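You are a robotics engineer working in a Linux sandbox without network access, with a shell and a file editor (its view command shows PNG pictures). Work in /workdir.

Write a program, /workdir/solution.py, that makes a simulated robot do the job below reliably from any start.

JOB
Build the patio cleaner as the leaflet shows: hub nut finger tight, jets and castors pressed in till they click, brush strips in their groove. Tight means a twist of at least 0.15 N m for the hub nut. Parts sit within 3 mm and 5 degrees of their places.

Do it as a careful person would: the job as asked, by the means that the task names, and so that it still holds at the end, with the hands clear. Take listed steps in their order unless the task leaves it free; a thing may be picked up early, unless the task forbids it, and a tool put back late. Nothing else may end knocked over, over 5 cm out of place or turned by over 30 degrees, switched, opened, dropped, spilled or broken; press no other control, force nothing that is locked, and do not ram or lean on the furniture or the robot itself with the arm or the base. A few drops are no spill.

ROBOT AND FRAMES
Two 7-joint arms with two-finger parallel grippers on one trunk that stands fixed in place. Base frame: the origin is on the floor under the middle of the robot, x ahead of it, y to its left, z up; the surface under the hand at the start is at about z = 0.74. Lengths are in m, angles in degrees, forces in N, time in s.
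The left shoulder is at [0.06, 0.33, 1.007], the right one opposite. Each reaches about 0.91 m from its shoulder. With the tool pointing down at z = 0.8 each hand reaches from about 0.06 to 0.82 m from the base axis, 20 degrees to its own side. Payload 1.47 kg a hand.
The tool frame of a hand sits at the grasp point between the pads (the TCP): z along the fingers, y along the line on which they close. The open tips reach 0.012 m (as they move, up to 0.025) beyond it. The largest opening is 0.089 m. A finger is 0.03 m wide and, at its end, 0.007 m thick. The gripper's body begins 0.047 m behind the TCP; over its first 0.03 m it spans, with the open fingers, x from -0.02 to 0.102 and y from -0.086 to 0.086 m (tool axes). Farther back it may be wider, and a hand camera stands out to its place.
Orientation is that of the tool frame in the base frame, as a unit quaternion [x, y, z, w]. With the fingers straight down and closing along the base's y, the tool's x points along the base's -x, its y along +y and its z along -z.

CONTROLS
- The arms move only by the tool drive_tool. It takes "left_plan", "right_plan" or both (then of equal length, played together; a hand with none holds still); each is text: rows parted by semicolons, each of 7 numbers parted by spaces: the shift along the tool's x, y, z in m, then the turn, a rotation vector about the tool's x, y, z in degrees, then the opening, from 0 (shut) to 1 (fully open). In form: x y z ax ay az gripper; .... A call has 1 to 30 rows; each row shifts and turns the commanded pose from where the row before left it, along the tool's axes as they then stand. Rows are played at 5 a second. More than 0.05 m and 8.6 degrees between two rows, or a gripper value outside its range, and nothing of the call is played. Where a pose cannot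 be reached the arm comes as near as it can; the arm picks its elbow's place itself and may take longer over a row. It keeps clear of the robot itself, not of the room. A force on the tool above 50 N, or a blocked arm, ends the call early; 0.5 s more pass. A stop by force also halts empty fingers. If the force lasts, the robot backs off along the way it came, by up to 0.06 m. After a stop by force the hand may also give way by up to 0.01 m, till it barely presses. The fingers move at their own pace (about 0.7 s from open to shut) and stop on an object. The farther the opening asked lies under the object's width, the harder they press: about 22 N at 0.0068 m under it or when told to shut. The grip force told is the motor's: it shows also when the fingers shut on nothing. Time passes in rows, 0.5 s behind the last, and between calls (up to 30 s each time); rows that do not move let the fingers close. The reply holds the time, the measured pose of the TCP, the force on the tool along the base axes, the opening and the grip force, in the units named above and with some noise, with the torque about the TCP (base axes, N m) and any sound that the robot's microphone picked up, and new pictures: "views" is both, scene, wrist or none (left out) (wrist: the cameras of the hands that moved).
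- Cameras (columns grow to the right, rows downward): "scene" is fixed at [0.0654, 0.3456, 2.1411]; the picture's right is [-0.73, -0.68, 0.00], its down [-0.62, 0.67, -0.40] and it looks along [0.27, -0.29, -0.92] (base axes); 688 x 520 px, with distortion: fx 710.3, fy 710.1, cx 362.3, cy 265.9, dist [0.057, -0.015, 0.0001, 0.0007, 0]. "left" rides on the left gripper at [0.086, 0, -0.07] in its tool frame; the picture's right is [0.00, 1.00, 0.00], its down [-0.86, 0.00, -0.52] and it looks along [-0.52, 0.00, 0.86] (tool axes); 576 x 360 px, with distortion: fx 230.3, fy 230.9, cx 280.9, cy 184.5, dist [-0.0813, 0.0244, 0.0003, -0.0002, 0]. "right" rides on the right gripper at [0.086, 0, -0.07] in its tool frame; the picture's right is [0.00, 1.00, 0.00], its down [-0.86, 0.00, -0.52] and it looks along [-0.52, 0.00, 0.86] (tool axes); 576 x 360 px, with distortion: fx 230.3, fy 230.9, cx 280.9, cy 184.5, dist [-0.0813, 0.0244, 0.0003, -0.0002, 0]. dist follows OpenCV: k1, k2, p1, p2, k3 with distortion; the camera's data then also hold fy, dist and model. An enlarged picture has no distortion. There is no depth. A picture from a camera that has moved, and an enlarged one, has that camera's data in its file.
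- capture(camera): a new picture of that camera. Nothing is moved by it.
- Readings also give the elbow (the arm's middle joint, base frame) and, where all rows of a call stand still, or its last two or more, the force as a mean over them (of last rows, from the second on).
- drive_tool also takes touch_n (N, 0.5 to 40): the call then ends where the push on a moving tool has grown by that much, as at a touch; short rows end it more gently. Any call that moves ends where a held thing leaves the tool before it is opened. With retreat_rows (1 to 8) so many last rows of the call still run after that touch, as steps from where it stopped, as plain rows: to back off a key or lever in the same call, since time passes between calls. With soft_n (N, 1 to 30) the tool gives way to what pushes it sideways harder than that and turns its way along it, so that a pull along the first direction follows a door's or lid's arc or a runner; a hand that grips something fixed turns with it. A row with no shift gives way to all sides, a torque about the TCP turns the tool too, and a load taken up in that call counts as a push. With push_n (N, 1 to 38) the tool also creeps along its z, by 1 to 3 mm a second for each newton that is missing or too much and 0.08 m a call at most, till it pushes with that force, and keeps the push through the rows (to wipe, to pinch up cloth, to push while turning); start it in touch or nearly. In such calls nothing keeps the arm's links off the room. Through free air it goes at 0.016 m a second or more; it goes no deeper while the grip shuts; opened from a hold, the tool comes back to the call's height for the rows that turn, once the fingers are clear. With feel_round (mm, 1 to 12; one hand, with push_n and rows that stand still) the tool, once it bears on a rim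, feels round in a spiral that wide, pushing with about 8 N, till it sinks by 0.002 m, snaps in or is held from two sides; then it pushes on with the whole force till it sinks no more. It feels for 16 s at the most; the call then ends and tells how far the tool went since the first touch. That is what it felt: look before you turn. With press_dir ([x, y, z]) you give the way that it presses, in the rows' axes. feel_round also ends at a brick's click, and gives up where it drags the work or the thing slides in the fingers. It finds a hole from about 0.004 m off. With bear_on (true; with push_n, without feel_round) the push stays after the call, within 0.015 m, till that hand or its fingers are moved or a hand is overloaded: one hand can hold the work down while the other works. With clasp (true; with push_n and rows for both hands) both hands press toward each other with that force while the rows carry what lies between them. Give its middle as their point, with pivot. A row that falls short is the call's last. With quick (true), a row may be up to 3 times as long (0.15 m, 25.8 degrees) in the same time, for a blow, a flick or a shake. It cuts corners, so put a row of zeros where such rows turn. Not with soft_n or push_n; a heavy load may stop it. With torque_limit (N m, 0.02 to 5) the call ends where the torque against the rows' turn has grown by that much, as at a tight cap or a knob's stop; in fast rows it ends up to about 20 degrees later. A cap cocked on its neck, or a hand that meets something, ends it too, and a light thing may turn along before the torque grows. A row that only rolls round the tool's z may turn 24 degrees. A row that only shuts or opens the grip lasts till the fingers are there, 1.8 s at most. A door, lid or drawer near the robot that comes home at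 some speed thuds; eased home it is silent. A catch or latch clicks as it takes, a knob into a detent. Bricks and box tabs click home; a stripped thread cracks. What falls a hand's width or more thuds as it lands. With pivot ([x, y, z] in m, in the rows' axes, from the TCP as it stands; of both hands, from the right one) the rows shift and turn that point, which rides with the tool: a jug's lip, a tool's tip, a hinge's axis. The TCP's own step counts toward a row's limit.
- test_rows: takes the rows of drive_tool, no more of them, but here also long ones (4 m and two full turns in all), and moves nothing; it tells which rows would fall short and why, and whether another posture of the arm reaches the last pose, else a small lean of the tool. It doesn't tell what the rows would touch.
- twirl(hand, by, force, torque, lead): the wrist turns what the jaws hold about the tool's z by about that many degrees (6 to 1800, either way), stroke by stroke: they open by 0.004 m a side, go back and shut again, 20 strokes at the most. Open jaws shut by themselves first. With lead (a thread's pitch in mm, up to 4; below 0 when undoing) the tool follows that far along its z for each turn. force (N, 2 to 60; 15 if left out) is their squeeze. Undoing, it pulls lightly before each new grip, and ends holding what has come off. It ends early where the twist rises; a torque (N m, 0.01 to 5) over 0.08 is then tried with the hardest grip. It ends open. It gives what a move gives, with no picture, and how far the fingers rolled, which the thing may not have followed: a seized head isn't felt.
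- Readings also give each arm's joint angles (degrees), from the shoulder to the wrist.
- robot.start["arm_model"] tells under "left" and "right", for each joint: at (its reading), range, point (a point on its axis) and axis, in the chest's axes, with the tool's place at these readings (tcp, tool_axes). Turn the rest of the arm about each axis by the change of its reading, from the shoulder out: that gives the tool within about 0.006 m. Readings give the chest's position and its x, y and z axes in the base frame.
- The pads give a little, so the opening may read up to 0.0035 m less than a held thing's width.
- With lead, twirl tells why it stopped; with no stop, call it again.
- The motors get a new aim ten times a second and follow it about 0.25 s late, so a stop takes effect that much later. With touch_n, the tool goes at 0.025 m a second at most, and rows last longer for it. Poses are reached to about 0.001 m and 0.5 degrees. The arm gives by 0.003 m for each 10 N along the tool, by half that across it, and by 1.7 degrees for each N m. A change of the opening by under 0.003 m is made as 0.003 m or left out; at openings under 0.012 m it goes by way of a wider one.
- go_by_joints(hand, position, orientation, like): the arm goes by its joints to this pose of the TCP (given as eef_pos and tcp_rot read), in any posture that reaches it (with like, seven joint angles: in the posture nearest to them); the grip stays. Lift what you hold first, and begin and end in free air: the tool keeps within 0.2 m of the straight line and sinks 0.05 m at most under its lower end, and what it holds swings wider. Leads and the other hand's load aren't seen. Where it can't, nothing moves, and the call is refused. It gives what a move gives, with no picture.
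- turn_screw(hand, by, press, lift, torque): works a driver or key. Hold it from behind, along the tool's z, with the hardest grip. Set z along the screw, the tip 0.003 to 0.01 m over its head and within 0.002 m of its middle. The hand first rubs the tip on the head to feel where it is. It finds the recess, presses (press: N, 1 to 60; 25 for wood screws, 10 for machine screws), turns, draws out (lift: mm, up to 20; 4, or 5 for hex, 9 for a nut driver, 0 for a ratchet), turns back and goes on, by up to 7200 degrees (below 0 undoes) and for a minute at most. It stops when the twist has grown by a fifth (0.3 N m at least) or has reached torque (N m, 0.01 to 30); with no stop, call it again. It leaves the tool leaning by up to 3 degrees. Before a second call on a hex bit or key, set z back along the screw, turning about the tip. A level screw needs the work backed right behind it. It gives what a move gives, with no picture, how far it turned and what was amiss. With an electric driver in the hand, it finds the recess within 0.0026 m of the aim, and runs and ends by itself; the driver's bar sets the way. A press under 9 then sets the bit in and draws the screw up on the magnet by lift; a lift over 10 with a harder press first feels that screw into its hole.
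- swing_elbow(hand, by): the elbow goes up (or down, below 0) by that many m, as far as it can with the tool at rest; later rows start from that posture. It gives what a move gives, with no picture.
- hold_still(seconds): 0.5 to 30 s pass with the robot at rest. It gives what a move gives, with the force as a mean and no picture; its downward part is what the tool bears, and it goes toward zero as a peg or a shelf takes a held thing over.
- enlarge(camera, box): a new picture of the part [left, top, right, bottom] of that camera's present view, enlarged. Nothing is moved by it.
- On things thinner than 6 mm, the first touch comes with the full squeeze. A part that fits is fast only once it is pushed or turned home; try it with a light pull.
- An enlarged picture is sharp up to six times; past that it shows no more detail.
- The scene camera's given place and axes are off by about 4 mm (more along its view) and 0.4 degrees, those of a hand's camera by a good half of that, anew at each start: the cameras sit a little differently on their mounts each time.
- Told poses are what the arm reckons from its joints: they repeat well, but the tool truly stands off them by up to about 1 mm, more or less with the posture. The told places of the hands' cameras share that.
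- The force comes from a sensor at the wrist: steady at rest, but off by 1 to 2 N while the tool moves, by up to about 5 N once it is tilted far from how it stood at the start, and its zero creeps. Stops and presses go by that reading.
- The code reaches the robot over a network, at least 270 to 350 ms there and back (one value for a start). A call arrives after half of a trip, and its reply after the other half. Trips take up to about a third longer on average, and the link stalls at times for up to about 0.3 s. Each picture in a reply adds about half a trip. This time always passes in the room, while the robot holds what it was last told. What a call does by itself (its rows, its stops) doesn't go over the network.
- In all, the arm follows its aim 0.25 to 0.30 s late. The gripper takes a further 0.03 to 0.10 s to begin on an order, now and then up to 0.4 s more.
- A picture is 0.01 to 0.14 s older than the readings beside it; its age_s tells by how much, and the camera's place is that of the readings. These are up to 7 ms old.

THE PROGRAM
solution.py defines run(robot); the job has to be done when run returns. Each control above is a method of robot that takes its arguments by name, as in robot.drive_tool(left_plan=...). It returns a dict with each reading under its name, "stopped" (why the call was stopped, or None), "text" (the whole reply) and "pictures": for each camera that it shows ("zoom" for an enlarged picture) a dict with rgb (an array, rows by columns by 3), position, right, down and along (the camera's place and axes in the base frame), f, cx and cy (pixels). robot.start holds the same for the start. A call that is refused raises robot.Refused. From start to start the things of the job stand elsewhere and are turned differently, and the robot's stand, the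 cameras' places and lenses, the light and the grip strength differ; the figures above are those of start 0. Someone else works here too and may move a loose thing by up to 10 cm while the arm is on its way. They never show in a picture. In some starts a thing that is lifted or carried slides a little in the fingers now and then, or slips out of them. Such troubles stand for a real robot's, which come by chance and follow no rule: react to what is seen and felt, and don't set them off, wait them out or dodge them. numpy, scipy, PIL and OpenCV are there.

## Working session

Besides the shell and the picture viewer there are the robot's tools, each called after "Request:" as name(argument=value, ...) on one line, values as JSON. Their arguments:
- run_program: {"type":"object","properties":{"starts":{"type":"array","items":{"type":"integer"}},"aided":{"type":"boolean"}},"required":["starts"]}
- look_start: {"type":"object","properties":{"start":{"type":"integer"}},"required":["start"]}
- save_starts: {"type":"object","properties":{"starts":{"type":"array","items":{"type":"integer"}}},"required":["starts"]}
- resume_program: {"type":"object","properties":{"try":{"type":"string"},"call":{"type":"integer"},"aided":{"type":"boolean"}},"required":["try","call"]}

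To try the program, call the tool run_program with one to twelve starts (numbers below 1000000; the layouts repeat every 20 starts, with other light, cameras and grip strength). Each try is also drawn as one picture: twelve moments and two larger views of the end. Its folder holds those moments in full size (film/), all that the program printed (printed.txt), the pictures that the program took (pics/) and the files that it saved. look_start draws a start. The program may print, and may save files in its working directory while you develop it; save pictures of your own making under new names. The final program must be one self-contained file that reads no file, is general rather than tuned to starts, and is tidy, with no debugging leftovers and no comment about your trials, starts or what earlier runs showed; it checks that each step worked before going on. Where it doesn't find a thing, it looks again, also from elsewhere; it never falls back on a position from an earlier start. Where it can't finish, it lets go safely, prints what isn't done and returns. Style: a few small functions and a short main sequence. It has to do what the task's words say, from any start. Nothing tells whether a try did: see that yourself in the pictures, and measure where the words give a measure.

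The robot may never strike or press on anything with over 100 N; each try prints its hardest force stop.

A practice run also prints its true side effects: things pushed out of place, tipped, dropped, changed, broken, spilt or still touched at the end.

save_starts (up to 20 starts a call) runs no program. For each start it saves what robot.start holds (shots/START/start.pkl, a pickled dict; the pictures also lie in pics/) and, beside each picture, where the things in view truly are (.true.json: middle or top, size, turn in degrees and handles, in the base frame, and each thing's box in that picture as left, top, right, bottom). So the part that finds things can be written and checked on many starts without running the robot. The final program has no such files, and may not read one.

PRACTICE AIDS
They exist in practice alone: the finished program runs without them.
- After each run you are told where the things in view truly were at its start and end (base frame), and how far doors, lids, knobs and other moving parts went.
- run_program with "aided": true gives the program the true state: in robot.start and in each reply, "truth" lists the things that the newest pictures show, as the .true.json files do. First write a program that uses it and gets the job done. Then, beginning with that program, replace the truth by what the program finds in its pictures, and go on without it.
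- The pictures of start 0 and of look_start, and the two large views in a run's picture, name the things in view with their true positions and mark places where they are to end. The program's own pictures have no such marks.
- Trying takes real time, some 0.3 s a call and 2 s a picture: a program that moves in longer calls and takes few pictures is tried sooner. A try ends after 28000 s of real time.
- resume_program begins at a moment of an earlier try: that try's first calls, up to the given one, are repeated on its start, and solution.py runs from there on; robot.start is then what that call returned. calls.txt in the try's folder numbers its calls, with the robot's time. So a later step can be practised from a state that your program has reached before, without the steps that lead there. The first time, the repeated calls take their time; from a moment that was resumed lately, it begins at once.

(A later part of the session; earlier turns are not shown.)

```bash
cd /workdir; cat src/g_job.py
```

```text
def choose_way(hands, world, part, attempt):
    """The easiest way to take a part to a seat, or else to a place from which it can be taken there."""
    room, seats, daring = Room(world), release_poses(world, part.kind), 40 if attempt % 3 == 2 else 20
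    ways = [way for hand in hands for way in transfers(hand, room, part, pinches(part)[0], daring, seats)]
    if all(way.cost > 12 for way in ways):
        places, costs = lay_downs(hands, world, part, 480)
        ways += [way._replace(to_seat=False) for hand in hands for rank, pinch in enumerate(pinches(part))
                 for way in transfers(hand, room, part, pinch, daring, places, costs + 4 + 2 * attempt + 3 * rank)]
    for way in sorted(ways, key=lambda way: way.cost + way.hand.is_parked()):
        take_turn(way.hand, world)
        if way.hand.can_reach(raised(way.start, 90), way.start, raised(way.start, 90), raised(way.end, 60), way.end):
            return way


def hardship(hand, world, poses):
    """How hard poses are for a hand that has to open a little in them."""
    return np.minimum(Room(world).burden(hand, poses, release_skin(hand.width)), hand.effort(poses) + 500)


def fingertips_on(hand, world, point, slants):
    """The easiest pose of the tool with its fingertips on a point."""
    outward = shift(*point) @ turn('z', azimuth(point - hand.shoulder))
    poses = np.array([outward @ turn('y', -slant) @ downward(roll) @ shift(0, 0, -fingertips(hand.width))
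                      for slant in slants for roll in range(-90, 91, 30)])
    return poses[hardship(hand, world, poses).argmin()]


# ---------------------------------------------------------------- looking around

def park(hand, world):
    if not hand.is_parked():
        travel(hand, world, hand.rest)
        hand.unwind(hand.rest)


def take_turn(hand, world):
    """Parks the other hand; on a hand's first turn, its camera is calibrated on the deck."""
    park(hand.other, world)
    if hand.grey is None:
        bearing, deck = azimuth(world.deck[:3, 3] - hand.shoulder), around(world.deck[:3, 3] + 40 * UP, 100, 100)
        pictures = [one_view(hand, world, deck, apply(turn('z', bearing + roll), (out, 0, 250)), [bearing + roll])
                    for roll, out in ((-100, 80), (0, -30), (100, 80))]
        hand.mount, hand.grey, world.deck = calibrate(pictures, world.deck)
        if hand.other.grey is None:
            world.lay_out(world.deck)


def find_workplace(hand):
    """Finds the deck and the leaflet, from one place after another; None if they don't show."""
    for x, y in ((520, 0), (480, 80), (560, -80)):
        target = np.array([x, y, BOARD])
        hand.unwind(view_pose(target, np.array([-40, 60, 450]), -20))
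        deck, clear = find_deck(hand.picture(around(target, 170, 240)))
        if clear > 0.3:
            world = World(deck)
            take_turn(hand, world)
            beyond = around(deck[:3, 3] + (240, 0, 70), 110, 290, 60)
            picture = one_view(hand, world, beyond, np.array([-270, 60 + y, 340]), [-10])
            world.leaflet, clear = find_leaflet(picture, world.deck)
            if clear > 0.35:
                return world


def take_turn_at(hands, world, place):
    """Gives the turn to the hand that is nearer to a place, with its fingers out of its camera's way."""
    hand = min(hands, key=lambda hand: length(place - hand.shoulder) + 60 * hand.is_parked())
    take_turn(hand, world)
    hand.grip(FULL_OPENING)
    return hand


def scan(hands, world, places, sideways=0):
    """Looks for the missing kinds of parts on a patch of the table round each place."""
    for place in places:
        offset = (world.deck[:3, 3] - place) * (0.25, 0.1, 0) + (0, sideways, 330)
        picture = one_view(take_turn_at(hands, world, place), world, around(place, 110, 185), offset, [0])
        world.add(find_parts([picture], world, [kind for kind in STANCES if world.lacks(kind)]))


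def survey(hands, world, sideways):
    """Looks over the whole table; what is seen now counts for more than what was seen before."""
    world.phantoms = []
    world.doubt(world.loose)
    patches = [(x, y, 0) for y, way in ((300, 1), (0, -1), (-300, 1)) for x in (-120, 50, 220)[::way]]
    scan(hands, world, apply(world.board, patches), sideways)


def search_round(hands, world, place):
    world.doubt([part for part in world.loose if length(part.place - place) < 150])
    scan(hands, world, [np.array([place[0] + step, place[1], BOARD]) for step in (60, -60)])


def room_of(points, margin):
    return np.vstack([points[::7] + corner for corner in around(0, margin, margin)])


def inspect(hand, world, part):
    """The part as two close views show it; None if it isn't there."""
    pictures, = two_views(hand, world, room_of(part.cloud, 12))
    found = [refine(pictures, world, part.kind, part.pose), *find_parts(pictures, world, [part.kind])]
    return max((other for other in found if other.quality > 0.38 and length(other.middle - part.middle) < 25),
               key=lambda other: other.quality, default=None)


def deck_room(world):
    return apply(world.deck, np.vstack([DECK.cloud[::40], around(58 * UP, 6, 6)]))


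def overlooks_deck(pose):
    return apply(pose, MOUNT[:3, 3])[2] > BOARD + 110


def follow_deck(world, pictures, span):
    """Brings the poses of the deck and of the bar on it up to date; tells whether the deck was about where expected."""
    shape, yaws = world.deck_shape(), 3 * np.arange(-span, span + 1)
    guess, _ = fit(pictures, shape, world.deck, (3, 3, 1, 0.1, 0.1, 1), span=4 + span)
    pose, clear = spin_fit(pictures, shape, guess, yaws)
    if clear < 0.3:
        return False
    world.deck = shift(*pose[:2, 3], np.clip(pose[2, 3], BOARD - 1.5, BOARD + 1.5)) @ turn('z', azimuth(pose[:3, 0]))
    for bar in [part for part in world.built if part.kind == 'bar']:
        pose, _ = spin_fit(pictures, bar.shape, world.deck @ bar.pose, yaws)
        spin = turn('z', azimuth(pose[:3, 0]) - azimuth((world.deck @ bar.pose)[:3, 0]))
        for part in world.built:
            if part.kind in ('bar', 'jet'):
                part.pose = spin @ part.pose
    return True


def refind_deck(hand, world):
    for height in (260, 330, 420):
        picture = one_view(hand, world, around(world.deck[:3, 3], height / 2, height / 2), np.array([-30, 0, height]))
        if follow_deck(world, [picture], 8):
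            break
        pose, clear = find_deck(picture, azimuth(world.deck[:3, 0]))
        if clear > 0.3:
            world.deck = pose


def look_at_seat(hand, world, part):
    """A part that was put on a seat, as it shows there now."""
    before = inverse(world.deck) @ part.pose
    hand.grip(FULL_OPENING)
    for _ in range(3):
        seat = world.seat_of(Part(part.kind, world.deck @ before))
        clouds = np.vstack([apply(pose, part.shape.cloud) for pose in (seat, world.deck @ before)])
        close, wide = two_views(hand, world, room_of(clouds, 14), deck_room(world))
        if not follow_deck(world, wide, 8):
            refind_deck(hand, world)
        elif length((world.seat_of(Part(part.kind, world.deck @ before)) - seat)[:3, 3]) < 12:
            break
    seat = world.seat_of(Part(part.kind, world.deck @ before))
    guesses = [seat @ turn('z', yaw) for yaw in (range(-30, 31, 3) if part.kind == 'bar' else (0,))]
    guesses += [raised(seat, 4), world.deck @ before]
    return Part(part.kind, *best_of(fit(close, part.shape, guess, (2, 3), span=2) for guess in guesses))


def measure_held(hand):
    """Brings the pose of the held part up to date, as it may have slid in the fingers."""
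    part, pivot = hand.held, (fingertips(hand.width) - 6) * UP
    pictures = [hand.picture(apply(hand.aim, room_of(part.cloud, 6))).from_tool()]
    if part.kind == 'strip':
        doubt, motions = (1, 0.3, 1, 0.5, 0.5, 1.5), [turn('z', yaw) for yaw in np.arange(-4.5, 5, 1.5)]
        part.pose, _ = best_of(judge(pictures, part.shape, about(pivot, motion) @ part.pose, doubt) for motion in motions)
    else:
        doubt, pitches = (2 if part.kind in ('bar', *LYING) else 0.3, 0.3, 2, 1.5, 4, 2), np.arange(-15, 16, 5)
        fits = [fit(pictures, part.shape, about(pivot, turn('y', pitch)) @ part.pose, doubt, 3 * (part.kind != 'bar'))
                for pitch in pitches]
        part.pose, _ = best_of((pose, clear - abs(pitch) / 1000) for (pose, clear), pitch in zip(fits, pitches))
        if doubt[0] > 1:
            part.pose, _ = fit(pictures, part.shape, part.pose, doubt, reaches=(0.8, 0.5, 0.4))


# ---------------------------------------------------------------- handling

def let_go(hand, back=0):
    """Opens the fingers a little and draws them out, sideways off a strip's end; gives the part as it was held."""
    aside = hand.held.middle[0] * (hand.width > 20)
    part, hand.held = Part(hand.held.kind, hand.aim @ hand.held.pose), None
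    hand.grip(hand.width + 8)
    clear = hand.aim @ (shift(-45 * np.sign(aside), 0, 0) if abs(aside) > 30 else shift(0, 0, -back))
    hand.move(clear, raised(clear, 15), stride=6)
    hand.move(raised(hand.aim, 40))
    return part


def pick(hand, world, part, way):
    """Takes a part, if it still lies where it was seen."""
    back = shift(0, 0, -28)
    hand.grip(way.width + 14)
    if not travel(hand, world, raised(way.start @ back, 17)):
        return
    pose, clear = fit([hand.picture(room_of(part.cloud, 6))], part.shape, part.pose, (1, 1, 0.4, 0.5, 0.5, 2), span=2)
    if clear < 0.35:
        return
    goal = pose @ inverse(part.pose) @ way.start
    hand.grip(way.opening)
    hand.move(goal @ back)
    if hand.move(goal, stride=4, touch_n=4) or (inverse(hand.aim) @ goal)[2, 3] < 2:
        hand.grip(0)
    if hand.holds(way.width):
        hand.held = Part(part.kind, inverse(hand.aim) @ pose)
        hand.move(raised(hand.aim, 12), stride=6)
    else:
        hand.setbacks.append(goal)
        hand.grip(way.opening)
        hand.move(hand.aim @ back, raised(hand.aim @ back, 22), stride=10)


def shove(hand, world, part):
    """Pushes a part that can't be gripped where it is; gives it as it should then lie."""
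    paths, costs = shoves(hand, world, part)
    start, _, end = paths[costs.argmin()]
    hand.grip(0)
    if costs.min() == np.inf or not travel(hand, world, raised(start, 35)):
        return Part(part.kind, part.pose, 0.1)
    if hand.move(start, stride=4, touch_n=3):
        hand.move(end, stride=4, touch_n=6)
    pushed = (hand.aim - start)[:3, 3] * (0.9, 0.9, 0)
    hand.move(raised(hand.aim, 40))
    hand.setbacks.append(start)
    return Part(part.kind, shift(*pushed) @ part.pose)


def hand_over(giver, world):
    """Passes a strip that is held by an end to the other hand, which takes its wall; gives the hand that has it."""
    taker, strip, back = giver.other, giver.held, shift(0, 0, -60)
    width, frames = pinches(strip)[0]
    grips = sorted(strip.pose @ frames @ turn('x', 180) @ shift(0, 0, 8 - fingertips(width)), key=lambda grip: -abs(grip[0, 3]))
    facing = [shift(x, 0, 930) @ turn('z', -giver.sign * yaw) @ turn('y', -50) @ downward(roll)
              for x in (370, 410, 450) for yaw in (60, 75, 90) for roll in (90, -90)]
    pose, grip = min(itertools.product(facing, grips[:2]), key=lambda p: giver.effort(p[0]) + taker.effort(p[0] @ p[1]))
    taker.grip(width + 24)
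    if travel(giver, world, pose) and travel(taker, world, pose @ grip @ back):
        taker.move(pose @ grip, stride=5, touch_n=4)
        taker.grip(0)
        if taker.holds(width):
            giver.held, taker.held = None, Part('strip', inverse(taker.aim) @ pose @ strip.pose)
            giver, taker = taker, giver
        taker.grip(taker.width + 24)
        taker.move(taker.aim @ back, stride=10)
    park(taker, world)
    return giver


def lay_down(hand, world, picked):
    """Lays the held part where it is handy for a new grip; gives it as it should then lie, or None if it is lost."""
    targets, extra = lay_downs((hand, hand.other), world, picked, 4000)
    ends = targets @ inverse(hand.held.pose)
    end = ends[np.argmin(extra + hardship(hand, world, ends))]
    descent = 30 + 12 * (picked.kind == 'strip') if travel(hand, world, raised(end, 30)) else 300
    if hand.held:
        hand.move(raised(hand.aim, -descent), stride=2, touch_n=3)
    if hand.held:
        part = let_go(hand, 25)
        return Part(part.kind, world.rested(part))


def line_up(hand, world):
    """Brings the held part over a free seat; gives the tool's pose for letting it go, or None."""
    kind, measured = hand.held.kind, False
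    rise = ENTRY[kind][0] - ENTRY[kind][1] + 15
    for _ in range(6):
        ends = release_poses(world, kind) @ inverse(hand.held.pose)
        changes = np.array([length(difference(hand.aim, raised(end, rise))) for end in ends])
        costs = hardship(hand, world, ends) + measured * np.minimum(changes, 30) / 5
        best = costs.argmin()
        if costs[best] >= 50:
            return None
        if measured and changes[best] < 10:
            return ends[best]
        measured = travel(hand, world, raised(ends[best], rise))
        if not hand.holds(GRIPPED[kind][1]):
            return None
        measure_held(hand)
        if overlooks_deck(hand.aim) and not follow_deck(world, [hand.picture(deck_room(world))], 0):
            refind_deck(hand, world)
            measured = False
        if not hand.held:
            return None


def touch_down(hand, end, height, past, stride, force):
    """Comes down on a pose from a height, and a little past it if nothing is felt; gives how far over it that ends."""
    hand.drive(hand.route([raised(end, height)]) + [raised(end, height)])
    hand.move(raised(end, -past), stride=stride, touch_n=force)
    return hand.aim[2, 3] - end[2, 3]


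def lower_in(hand, end, may_feel):
    """Lowers the held part onto its seat, pushing and then feeling round if it catches; tells whether it went in."""
    kind = hand.held.kind
    depth = ENTRY[kind][0] - ENTRY[kind][1]
    if touch_down(hand, end, depth + 4, 2 * (kind == 'strip'), 2, 6) < 2:
        return True
    if hand.held:
        hand.push(8, min(1 + (hand.aim - end)[2, 3] / 6, 6))
    if hand.held and hand.aim[2, 3] > end[2, 3] + 0.6 and may_feel:
        hand.push(8, 1, feel_round=3)
    return hand.aim[2, 3] < end[2, 3] + max(0.6, depth - 8)


def tap_in(hand, end):
    """Taps the held nut on the spindle's top, off and then round its middle; tells whether it sank onto the tip."""
    spots = [(0, 4.5), (0, 0), (1.6, 0), (-1.6, 0), (0.8, 1.4), (-0.8, -1.4), (-0.8, 1.4), (0.8, -1.4), (3, 0), (-3, 0)]
    top = -np.inf
    for spot in spots:
        aside = shift(*apply(downward(heading(end)), (*spot, 0)))
        height = touch_down(hand, aside @ end, 6, 4, 1, 3)
        if not hand.held or height < top - 1.3:
            return True
        top = max(top, height)
        hand.move(raised(hand.aim, 3))
    return False


def put_in(hand, world):
    """Puts the held part on a seat; gives it as it was let go there, or None."""
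    kind = hand.held.kind
    for attempt in range(3):
        end = line_up(hand, world) if hand.held else None
        if end is None:
            return None
        if (tap_in(hand, end) if kind == 'nut' else lower_in(hand, end, attempt > 0 or kind != 'strip')) and hand.held:
            return let_go(hand)
        hand.move(raised(hand.aim, 15), stride=5)


def screw_down(hand, world, nut):
    """Runs the nut down the spindle; tells whether it came tight."""
    width = GRIPPED['nut'][1]
    hand.grip(width + 10)
    pose = fingertips_on(hand, world, nut.place + 4.5 * UP, (0,))
    if not travel(hand, world, raised(pose, 25)):
        return False
    hand.move(pose, stride=4, touch_n=4)
    hand.grip(0)
    for _ in range(5 * hand.holds(width)):
        if not hand.call('twirl', by=720, force=15, torque=0.25, lead=1.5):
            break
    tight = 'torque asked for' in str(hand.reply['stopped'])
    hand.grip(width + 14)
    hand.move(raised(hand.aim, 50))
    return tight


def press_home(hand, world, part):
    """Presses with the shut fingertips on top of a part, harder and harder; tells whether it clicked."""
    hand.grip(0)
    hand.clicked = False
    top = np.r_[part.place[:2], world.seat_of(part)[2, 3] + part.shape.cloud[:, 2].max()]
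    pose = fingertips_on(hand, world, top, (0, 10, 20))
    if not travel(hand, world, raised(pose, 15)):
        return False
    hand.move(pose, stride=3, touch_n=3)
    for force in (14, 19, 24, 30, 36):
        if not hand.clicked and hand.aim[2, 3] > pose[2, 3] - 9:
            hand.push(force, 1.4)
    hand.move(raised(hand.aim, 30))
    return hand.clicked


def is_seated(world, part, height=2.2, tilt=4.5):
    """Whether a part is on a free seat, no more than this much too high and tilted."""
    offset = part.place - world.seat_of(part)[:3, 3]
    return (part.quality > 0.35 and length(offset[:2]) < 4 and -3 < offset[2] < height
            and angle_between(part.pose[:3, 2], UP) < (2 if part.kind == 'strip' else tilt))


def secure(hand, world, part):
    """Makes a part fast on its seat and checks it; gives it back if it is still loose."""
    fast = part.kind == 'nut' and screw_down(hand, world, part) or part.kind in LYING and press_home(hand, world, part)
    seen = look_at_seat(hand, world, part)
    if fast or part.kind != 'nut' and is_seated(world, seen):
        world.built.append(Part(part.kind, inverse(world.deck) @ (seen.pose if part.kind == 'bar' else world.seat_of(seen))))
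    return seen if seen.quality > 0.35 else None


# ---------------------------------------------------------------- the job

def fetch(hand, world, part, way):
    """Picks a part up and takes it to a seat or to a handier place; gives it as it then lies, if that is known."""
    if way.to_seat and not overlooks_deck(raised(way.end, 15)):
        refind_deck(hand, world)
    pick(hand, world, part, way)
    if not hand.held:
        world.doubt([part])
        return part
    if way.to_seat and (seated := put_in(hand, world)):
        return secure(hand, world, seated)
    world.snags.append(part.middle)
    if is_cradled(part) and hand.held:
        hand = hand_over(hand, world)
        part = Part(part.kind, hand.aim @ hand.held.pose) if hand.held else part
    return hand.held and lay_down(hand, world, part)


def handle(hands, world, sighted, attempt):
    """Takes the next step toward building in a part."""
    hand, lacking = take_turn_at(hands, world, sighted.place), world.lacks(sighted.kind)
    part = inspect(hand, world, sighted)
    world.loose.remove(sighted)
    if part is None:
        world.phantoms.append(sighted)
        return search_round(hands, world, sighted.place)
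    if is_seated(world, part, *((12, 10) if part.kind in ('nut', *LYING) and attempt % 3 else ())):
        part = secure(hand, world, part)
    elif way := choose_way(hands, world, part, attempt):
        hand, part = way.hand, fetch(way.hand, world, part, way)
    else:
        part = shove(hand, world, part)
    if world.lacks(sighted.kind) == lacking:
        world.add([part] if part else [])
        if not part or part.quality < 0.4:
            search_round(hands, world, part.place if part else hand.aim[:3, 3])


def install(hands, world, kind):
    """Builds in one more part of a kind; tells whether that worked."""
    lacking = world.lacks(kind)
    for attempt in range(14):
        known = [part for part in world.loose if part.kind == kind]
        if known:
            handle(hands, world, known[0], attempt)
        else:
            survey(hands, world, (0, 70, -70)[attempt % 3])
        if world.lacks(kind) < lacking:
            return True
    return False


def run(robot):
    left, right = hands = Hand(robot, 'left'), Hand(robot, 'right')
    left.other, right.other = right, left
    right.unwind(right.rest)
    world = find_workplace(left)
    if world is None:
        return print('Not done: anything, as the deck and the leaflet were not found.')
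    if not all(install(hands, world, kind) for kind in COUNTS for _ in range(COUNTS[kind])):
        print('Not done:', ', '.join(f'{world.lacks(kind)} x {kind}' for kind in COUNTS if world.lacks(kind)))
    for hand in hands:
        park(hand, world)
```

```bash
cd /workdir; cat src/f_plan.py
```

```text
# ---------------------------------------------------------------- room for the hand

def hull(low, high, pitch):
    return np.vstack([block(low, high, pitch), -block(np.negative(high), np.negative(low), pitch)])


def gripper_skin(opening, width):
    """Points on the gripper, and on the room that its fingers sweep as they shut to a width."""
    tip, inner, outer = fingertips(width), width / 2, opening / 2
    knuckle = hull((-26, 4, -80), (26, 88, tip - 42), 12)
    knuckle[:, 1] *= np.interp(knuckle[:, 2], (-52, tip - 42), (62 + 0.28 * opening, outer + 33)) / 88
    half = np.vstack([hull((-15, inner, tip - 15), (15, outer + 7, tip), 4),
                      hull((-15, inner, tip - 42), (15, outer + 13, tip - 15), 9), knuckle,
                      hull((-58, 6, -150), (44, 51, -72), 18), hull((38, 5, -112), (118, 24, -52), 12),
                      hull((-72, 14, -330), (72, 72, -145), 36)])
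    half = np.unique(half.round(2), axis=0)
    return np.vstack([half, half * (1, -1, 1)])


def release_skin(width):
    """The room that the gripper needs to let go of a part, less a little where the pads lie on it."""
    return gripper_skin(width + 8, width + 4)


def loaded_skin(hand):
    skin = gripper_skin(hand.width, hand.width)
    return np.vstack([skin, hand.held.cloud[::5]]) if hand.held else skin


class Room:
    """The heights of everything on the table, grown sideways by several margins."""
    COSTS = {1: np.inf, 2: 5, 4: 1.5, 8: 0.5}

    def __init__(self, world):
        points, heights = world.obstacles(), world.floor.copy()
        np.maximum.at(heights.ravel(), self.cells(points), points[:, 2].astype(np.float32))
        heights = cv2.morphologyEx(heights, cv2.MORPH_CLOSE, np.ones((5, 5)))
        discs = [cv2.getStructuringElement(cv2.MORPH_ELLIPSE, (2 * margin + 1,) * 2) for margin in self.COSTS]
        self.heights = [cv2.dilate(heights, disc).ravel() for disc in discs]

    @staticmethod
    def cells(points):
        x, y = np.rint(points[..., 0]).clip(0, 1099), np.rint(points[..., 1] + 800).clip(0, 1599)
        return (1600 * x + y).astype(int)

    def tightness(self, poses, skin, lift=1.3):
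        """A cost for each pose that grows as the skin nears things sideways; infinite where it meets them."""
        points = np.einsum('nij,mj->nmi', poses[:, :3, :3], skin, optimize=True) + poses[:, None, :3, 3]
        cells, lowest = self.cells(points), points[..., 2] - lift
        return np.sum([np.where((heights[cells] > lowest).any(1), cost, 0)
                       for heights, cost in zip(self.heights, self.COSTS.values())], 0)

    def burden(self, hand, poses, skin, lift=1.3):
        """The effort and the tightness of poses together."""
        costs = hand.effort(poses).ravel()
        for chunk in np.array_split(np.flatnonzero(costs < np.inf), 1 + len(costs) // 300):
            costs[chunk] += self.tightness(poses.reshape(-1, 4, 4)[chunk], skin, lift)
        return costs.reshape(poses.shape[:-2])

    def gaps(self, height):
        """For each cell, how far it is from anything higher than this."""
        return ndimage.distance_transform_edt(self.heights[0].reshape(1100, 1600) < height).ravel()

    def hides(self, target, offsets):
        """Whether something stands in the line of sight from these offsets to the target."""
        rays = target + unit(offsets)[:, None] * np.arange(30, 150, 4)[:, None]
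        return (self.heights[-1][self.cells(rays)] > rays[..., 2]).any(1)


def way_to(hand, room, goal):
    """A route up, across and down to a pose, no higher than it has to be."""
    skin = loaded_skin(hand)
    for height in range(860, 1100, 20):
        corners = [raised(pose, max(height - pose[2, 3], 0)) for pose in (hand.aim, goal)]
        across = hand.route(corners, 20)[len(hand.route(corners[:1], 20)) - 1:]
        if not room.tightness(np.array(across), skin, 12).any():
            break
    return hand.route([*corners, goal]) + [goal] * 2


def travel(hand, world, goal):
    """Goes to a pose, once more from a fresh posture if the arm gets tangled; tells whether it got there."""
    room, held = Room(world), hand.held
    for _ in range(2):
        if hand.drive(way_to(hand, room, goal)) and np.abs(hand.angles - hand.posture(goal)[0])[4:].max() < 90:
            if hand.reply[hand.side + '_elbow'][2] < 1.15:
                hand.send('swing_elbow', hand=hand.side, by=0.3)
            hand.catch_up()
            return True
        if hand.held is not held:
            return False
        hand.move(raised(hand.aim, max(0, 930 - hand.aim[2, 3])))
        outward = (hand.aim[:3, 3] - hand.shoulder) * (1, 1, 0)
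        hand.unwind(shift(*hand.shoulder + 400 * unit(outward)) @ downward(azimuth(outward)))
    hand.setbacks.append(goal)
    return False


def view_pose(target, offset, yaw):
    """The tool's pose that has its camera at an offset from the target, and the target clear of the fingers."""
    sight = apply(downward(yaw) @ turn('y', -18), UP)
    return shift(*target + offset) @ rotation(swing(sight, -offset)) @ downward(yaw) @ shift(*-MOUNT[:3, 3])


def go_to_view(hand, world, target, offset, yaws, dislike=lambda offsets: 0):
    """Takes the camera to an offset from the target, or as near to that as the arm and the room allow."""
    detours = np.mgrid[-240:241:60, -240:241:60, :1].reshape(3, -1).T
    offsets = offset + np.repeat(detours[length(detours) < 260], len(yaws), 0)
    poses = np.array([view_pose(target, eye, yaw) for eye, yaw in zip(offsets, itertools.cycle(yaws))])
    costs = (length(offsets - offset) / 15 + np.abs(wrap(heading(poses) - heading(hand.aim))) / 90
             + Room(world).burden(hand, poses, loaded_skin(hand), 25) + dislike(offsets))
    if costs.min() < np.inf:
        travel(hand, world, poses[costs.argmin()])


def middle_of(points):
    return (points.min(0) + points.max(0)) / 2


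def one_view(hand, world, points, offset, yaws=range(-135, 136, 45)):
    go_to_view(hand, world, middle_of(points), offset, yaws)
    return hand.picture(points)


def two_views(hand, world, *subjects):
    """For each subject (some points), two close pictures from well apart, with a free sight of the first."""
    target, room, views = middle_of(subjects[0]), Room(world), []

    def dislike(offsets):
        return 15 * (room.hides(target, offsets) + sum(length(target + offsets - view[0].eye) < 110 for view in views))

    for side in np.array([75, -75]) * (1 if hand.aim[1, 3] > target[1] else -1):
        go_to_view(hand, world, target, np.array([0, side, 200]), range(-135, 136, 45), dislike)
        views.append([hand.picture(points) for points in subjects])
    return list(zip(*views))


# ---------------------------------------------------------------- ways to hold and to place a part

# For each kind: the height and width at which it is gripped; how far over its seat it meets the deck, and is let go.
GRIPPED = {'bearing': (5, 32), 'sleeve': (5, 22.2), 'bar': (7, 29.2), 'nut': (6, 28.2),
           'jet': (7, 17.8), 'castor': (11, 25.6), 'strip': (21, 7.6)}
ENTRY = {'bearing': (48, 5), 'sleeve': (38, 2), 'bar': (28, 2), 'nut': (11, 8.8),
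         'jet': (10.3, 4.5), 'castor': (14.5, 4), 'strip': (7.3, 0)}
# Where the pads can lie on a part: how far off their middle, how far past it with their tips, and the risk of that.
PADS = np.array([(side, depth, (side / 8) ** 2 + (8 - depth) / 4 + 6 * (depth < 3) + 20 * (abs(side) > 10))
                 for side in (0, -5, 5, -10, 10, -14, 14) for depth in (8, 5.5, 3, 1)])
Way = collections.namedtuple('Way', 'cost hand start end width opening to_seat', defaults=[True])


def release_poses(world, kind):
    spins = range(0, 360, {'strip': 360, 'bar': 180}.get(kind, 15))
    poses = [world.deck @ seat @ turn('z', spin) for seat in world.free_seats(kind) for spin in spins]
    return raised(np.reshape(poses, (-1, 4, 4)), ENTRY[kind][1])


def pinches(part):
    """Kinds of grip, the best first: the width, and frames in the part whose y axis the fingers close along."""
    height, width = GRIPPED[part.kind]
    up, (bottom, top) = part.pose[2, :3], np.percentile(part.shape.cloud[:, 2], (0, 100))
    spots = [along_arc(angle) for angle in ((0, -10, 10, -20, 20, -33, 33) if part.kind == 'strip' else (0,))]
    endwise = top - bottom, [spot @ shift(0, 0, (top + bottom) / 2) @ turn('x', roll)
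                             for spot in spots[:1] + spots[5:] for roll in (90, -90)]
    if part.kind in LONG:
        across = [spot @ shift(0, 0, height) @ turn('z', yaw) for spot in spots[:5] for yaw in (0, 180)]
        return [(width, across), endwise]
    spins = [turn('z', azimuth(up) + yaw) for yaw in range(0, 360, 15)]
    stem = [(9.5, [shift(0, 0, bottom + 4) @ spin for spin in spins])] if part.kind in LYING else []
    return [(width, [shift(0, 0, height) @ spin for spin in spins]), endwise, *stem]


def grasp_poses(part, width, frames):
    """Tool poses that pinch the part at these frames, and a cost for each that grows with the risk of a slip."""
    steepest = 30 if part.kind in LONG or part.pose[2, 2] > 0.95 else 70
    tip, cloud, poses, costs = fingertips(width), part.cloud[::4], [], []
    offsets = np.array([shift(side, 0, depth - tip) for side, depth, _ in PADS])
    askew = np.abs([(part.pose @ pinch)[2, 1] for pinch in frames])
    for pinch, slope in zip(frames, askew):
        _, across, _, middle = (part.pose @ pinch)[:3].T
        along = unit(across * across[2] - UP)
        for slant in range(-steepest, steepest + 1, 10) if slope < min(askew.min() + 0.3, 0.75) else ():
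            centred = frame(np.c_[np.cross(across, along), across, along], middle) @ turn('y', slant)
            x, y, z = apply(inverse(centred), cloud).T
            fouled = (np.abs(y) > width / 2 + 3) & (np.abs(x - PADS[:, :1]) < 17) & (z < PADS[:, 1:2] + 2)
            poses.extend(centred @ offsets)
            costs.extend(np.where(fouled.any(1), np.inf, abs(pinch[0, 3]) / 20 + 4 * slope + PADS[:, 2]))
    return np.reshape(poses, (-1, 4, 4)), np.array(costs)


def grasps(hand, room, part, pinch, daring):
    """The poses for a kind of grip that a hand has room for, the best first, with their openings and costs."""
    (width, _), (poses, risks), plays = pinch, grasp_poses(part, *pinch), np.array([10, 6.5, 3.5])
    poses, risks = poses[risks < daring], risks[risks < daring]
    costs = np.array([risks + (10 - play) / 2 + room.burden(hand, poses, gripper_skin(width + play, width)) for play in plays])
    best = np.argsort(costs.min(0))[:np.isfinite(costs).any(0).sum()]
    return poses[best], width + plays[costs.argmin(0)[best]], costs.min(0)[best]


def transfers(hand, room, part, pinch, daring, targets, surcharges=0):
    """A few easy ways for a hand to take a part to one of the target poses with a kind of grip."""
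    starts, openings, costs = (values[:120000 // len(targets)] for values in grasps(hand, room, part, pinch, daring))
    ends = (targets[None] @ (inverse(part.pose) @ starts)[:, None]).reshape(-1, 4, 4)
    totals = (costs[:, None] + hand.effort(ends).reshape(-1, len(targets)) + surcharges).ravel()
    skin, ways = release_skin(pinch[0]), []
    totals[room.tightness(ends, skin[ConvexHull(skin).vertices]) == np.inf] = np.inf
    order = np.argsort(totals)[:min(8000, np.isfinite(totals).sum())]
    for chunk in np.array_split(order, 1 + len(order) // 400):
        if len(ways) < 6:
            totals[chunk] += room.tightness(ends[chunk], skin)
            ways += [Way(totals[i], hand, starts[i // len(targets)], ends[i], pinch[0], openings[i // len(targets)])
                     for i in chunk[np.argsort(totals[chunk])][:60:10] if totals[i] < np.inf]
    return ways


def pushers():
    """Poses of the shut fingers that reach below the origin, just behind it, and a cost for each."""
    skin, poses, costs = gripper_skin(0, 0), [], []
    for roll, slant, depth, aside in itertools.product(range(0, 360, 90), (0, -25, 25), (4, 7, 10), (0, -8, 8)):
        tool = turn('x', slant) @ downward(roll)
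        x, y, z = apply(tool, skin).T
        low = z < z.min() + depth
        poses.append(shift(-4 - x[low].max(), aside - y[low].mean(), -depth - z.min()) @ tool)
        costs.append((12 + 2 * abs(aside)) / np.ptp(y[low]) * 4 - depth / 2)
    return np.array(poses), np.array(costs)


def shoves(hand, world, part):
    """Paths for the shut fingers that push a part into the open, and a cost for each."""
    room, (poses, risks), paths, costs = Room(world), pushers(), [], []
    gaps = room.gaps(part.cloud[:, 2].min() + 4)
    for yaw, far in itertools.product(range(0, 360, 15), (30, 60)):
        ahead = shift(*part.middle) @ turn('z', yaw)
        x, y, z = apply(inverse(ahead), part.cloud).T
        behind, top = x[np.abs(y) < 17].min(), z[np.abs(y) < 17].max()
        passed = gaps[room.cells(part.cloud + np.linspace(0, far, 7)[:, None, None] * ahead[:3, 0])]
        astray = ~world.is_open(apply(ahead, [(far + 30, 0, 0)]))
        paths.extend(np.stack([ahead @ shift(behind + step, 0, top) @ poses for step in (0, far / 2, far + 4)], 1))
        costs.extend(risks + 200 * np.mean(passed == 0) - min(passed[-1].min(), 25) / 2 + far / 30 + 50 * astray)
    return paths, costs + room.burden(hand, np.array(paths), gripper_skin(0, 0)).mean(1)


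def onward_costs(hands, world, kind, poses):
    """How hard it would be to take a part to a seat from each of these poses, which differ in place and yaw."""
    part, room, seats = Part(kind, poses[0]), Room(world), release_poses(world, kind)
    width, frames = pinches(part)[0]
    starts, risks = grasp_poses(part, width, frames)
    costs, skin = np.full(len(poses), 30.0), gripper_skin(width + 10, width)
    risks += room.tightness(starts, skin)
    best = np.arange(0, len(risks), len(PADS)) + risks.reshape(-1, len(PADS)).argmin(1)
    best = best[np.argsort(risks[best])[:30]]
    grips = inverse(part.pose) @ starts[best]
    for hand in hands:
        finishes = risks[best] + room.burden(hand, seats[None] @ grips[:, None], release_skin(width)).min(1, initial=np.inf)
        for grip, finish in zip(grips, finishes):
            if finish < 20:
                costs = np.minimum(costs, finish + room.burden(hand, poses @ grip, skin))
    return costs


def free_spots(world, part):
    """Level places on the table with room for a part, and a cost for each."""
    spots = apply(world.board, np.mgrid[-150:111:37, -450:451:45, :1].reshape(3, -1).T)
    radius = length(part.cloud - part.middle).max()
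    gaps = cKDTree(world.obstacles()[:, :2]).query(spots[:, :2])[0] - radius
    level = np.ptp([world.ground(spots + corner) for corner in around(0, radius + 5, radius + 5)], axis=0) == 0
    costs = (np.maximum(50 - gaps, 0) / 10 + length(spots - (part.middle + world.deck[:3, 3]) / 2) / 150
             + 20 * ~level + 99 * (gaps < 8) + 6 * sum(length(spots - snag) < 70 for snag in world.snags))
    spots[:, 2] = world.ground(spots)
    best = np.argsort(costs)[:45]
    return spots[best], costs[best]


def is_cradled(part):
    """Whether a part is a strip that lies on its back, to which it would roll back from any slant."""
    return part.kind == 'strip' and part.pose[2, 1] < -0.7


def lay_downs(hands, world, part, count):
    """Poses from which a part, once let go, comes to lie handily for a new grip, and a cost for each.

    It may be let go at a slant, to fall the rest of the way. An upturned part gets onto its side first.
    """
    def tilted(angle, drop=0):
        pose = turn('x', angle) @ turn('z', 90 - upside)
        cloud = apply(pose, part.shape.cloud)
        return shift(*-cloud.mean(0)[:2], 0.5 + drop - cloud[:, 2].min()) @ pose

    tilt, home = angle_between(part.pose[:3, 2], UP), LYING.get(part.kind, 0)
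    goal, upside, slants = home, azimuth(part.pose[2, :3]), () if is_cradled(part) else (22, 29)
    if tilt > home + 135:
        goal, upside, slants = (90, -90, (43,)) if part.kind == 'strip' else (90, upside, (10,))
    releases = [(tilted(goal), 0), (tilted(tilt), abs(tilt - home) / 4)]
    releases += [(tilted(goal + np.copysign(slant, tilt - goal), drop), slant / 10 + drop / 2)
                 for slant in slants for drop in (0, 5, 10) if slant < abs(tilt - goal)]
    spots, costs = free_spots(world, part)
    places = np.array([shift(*spot) @ turn('z', yaw) for spot in spots for yaw in range(0, 360, 30)])
    costs = np.repeat(costs, 12) + onward_costs(hands, world, part.kind, places @ tilted(home, -1.2))
    best = np.argsort(costs)[:count // len(releases)]
    return (np.vstack([places[best] @ pose for pose, _ in releases]),
            np.concatenate([costs[best] + cost for _, cost in releases]))
```

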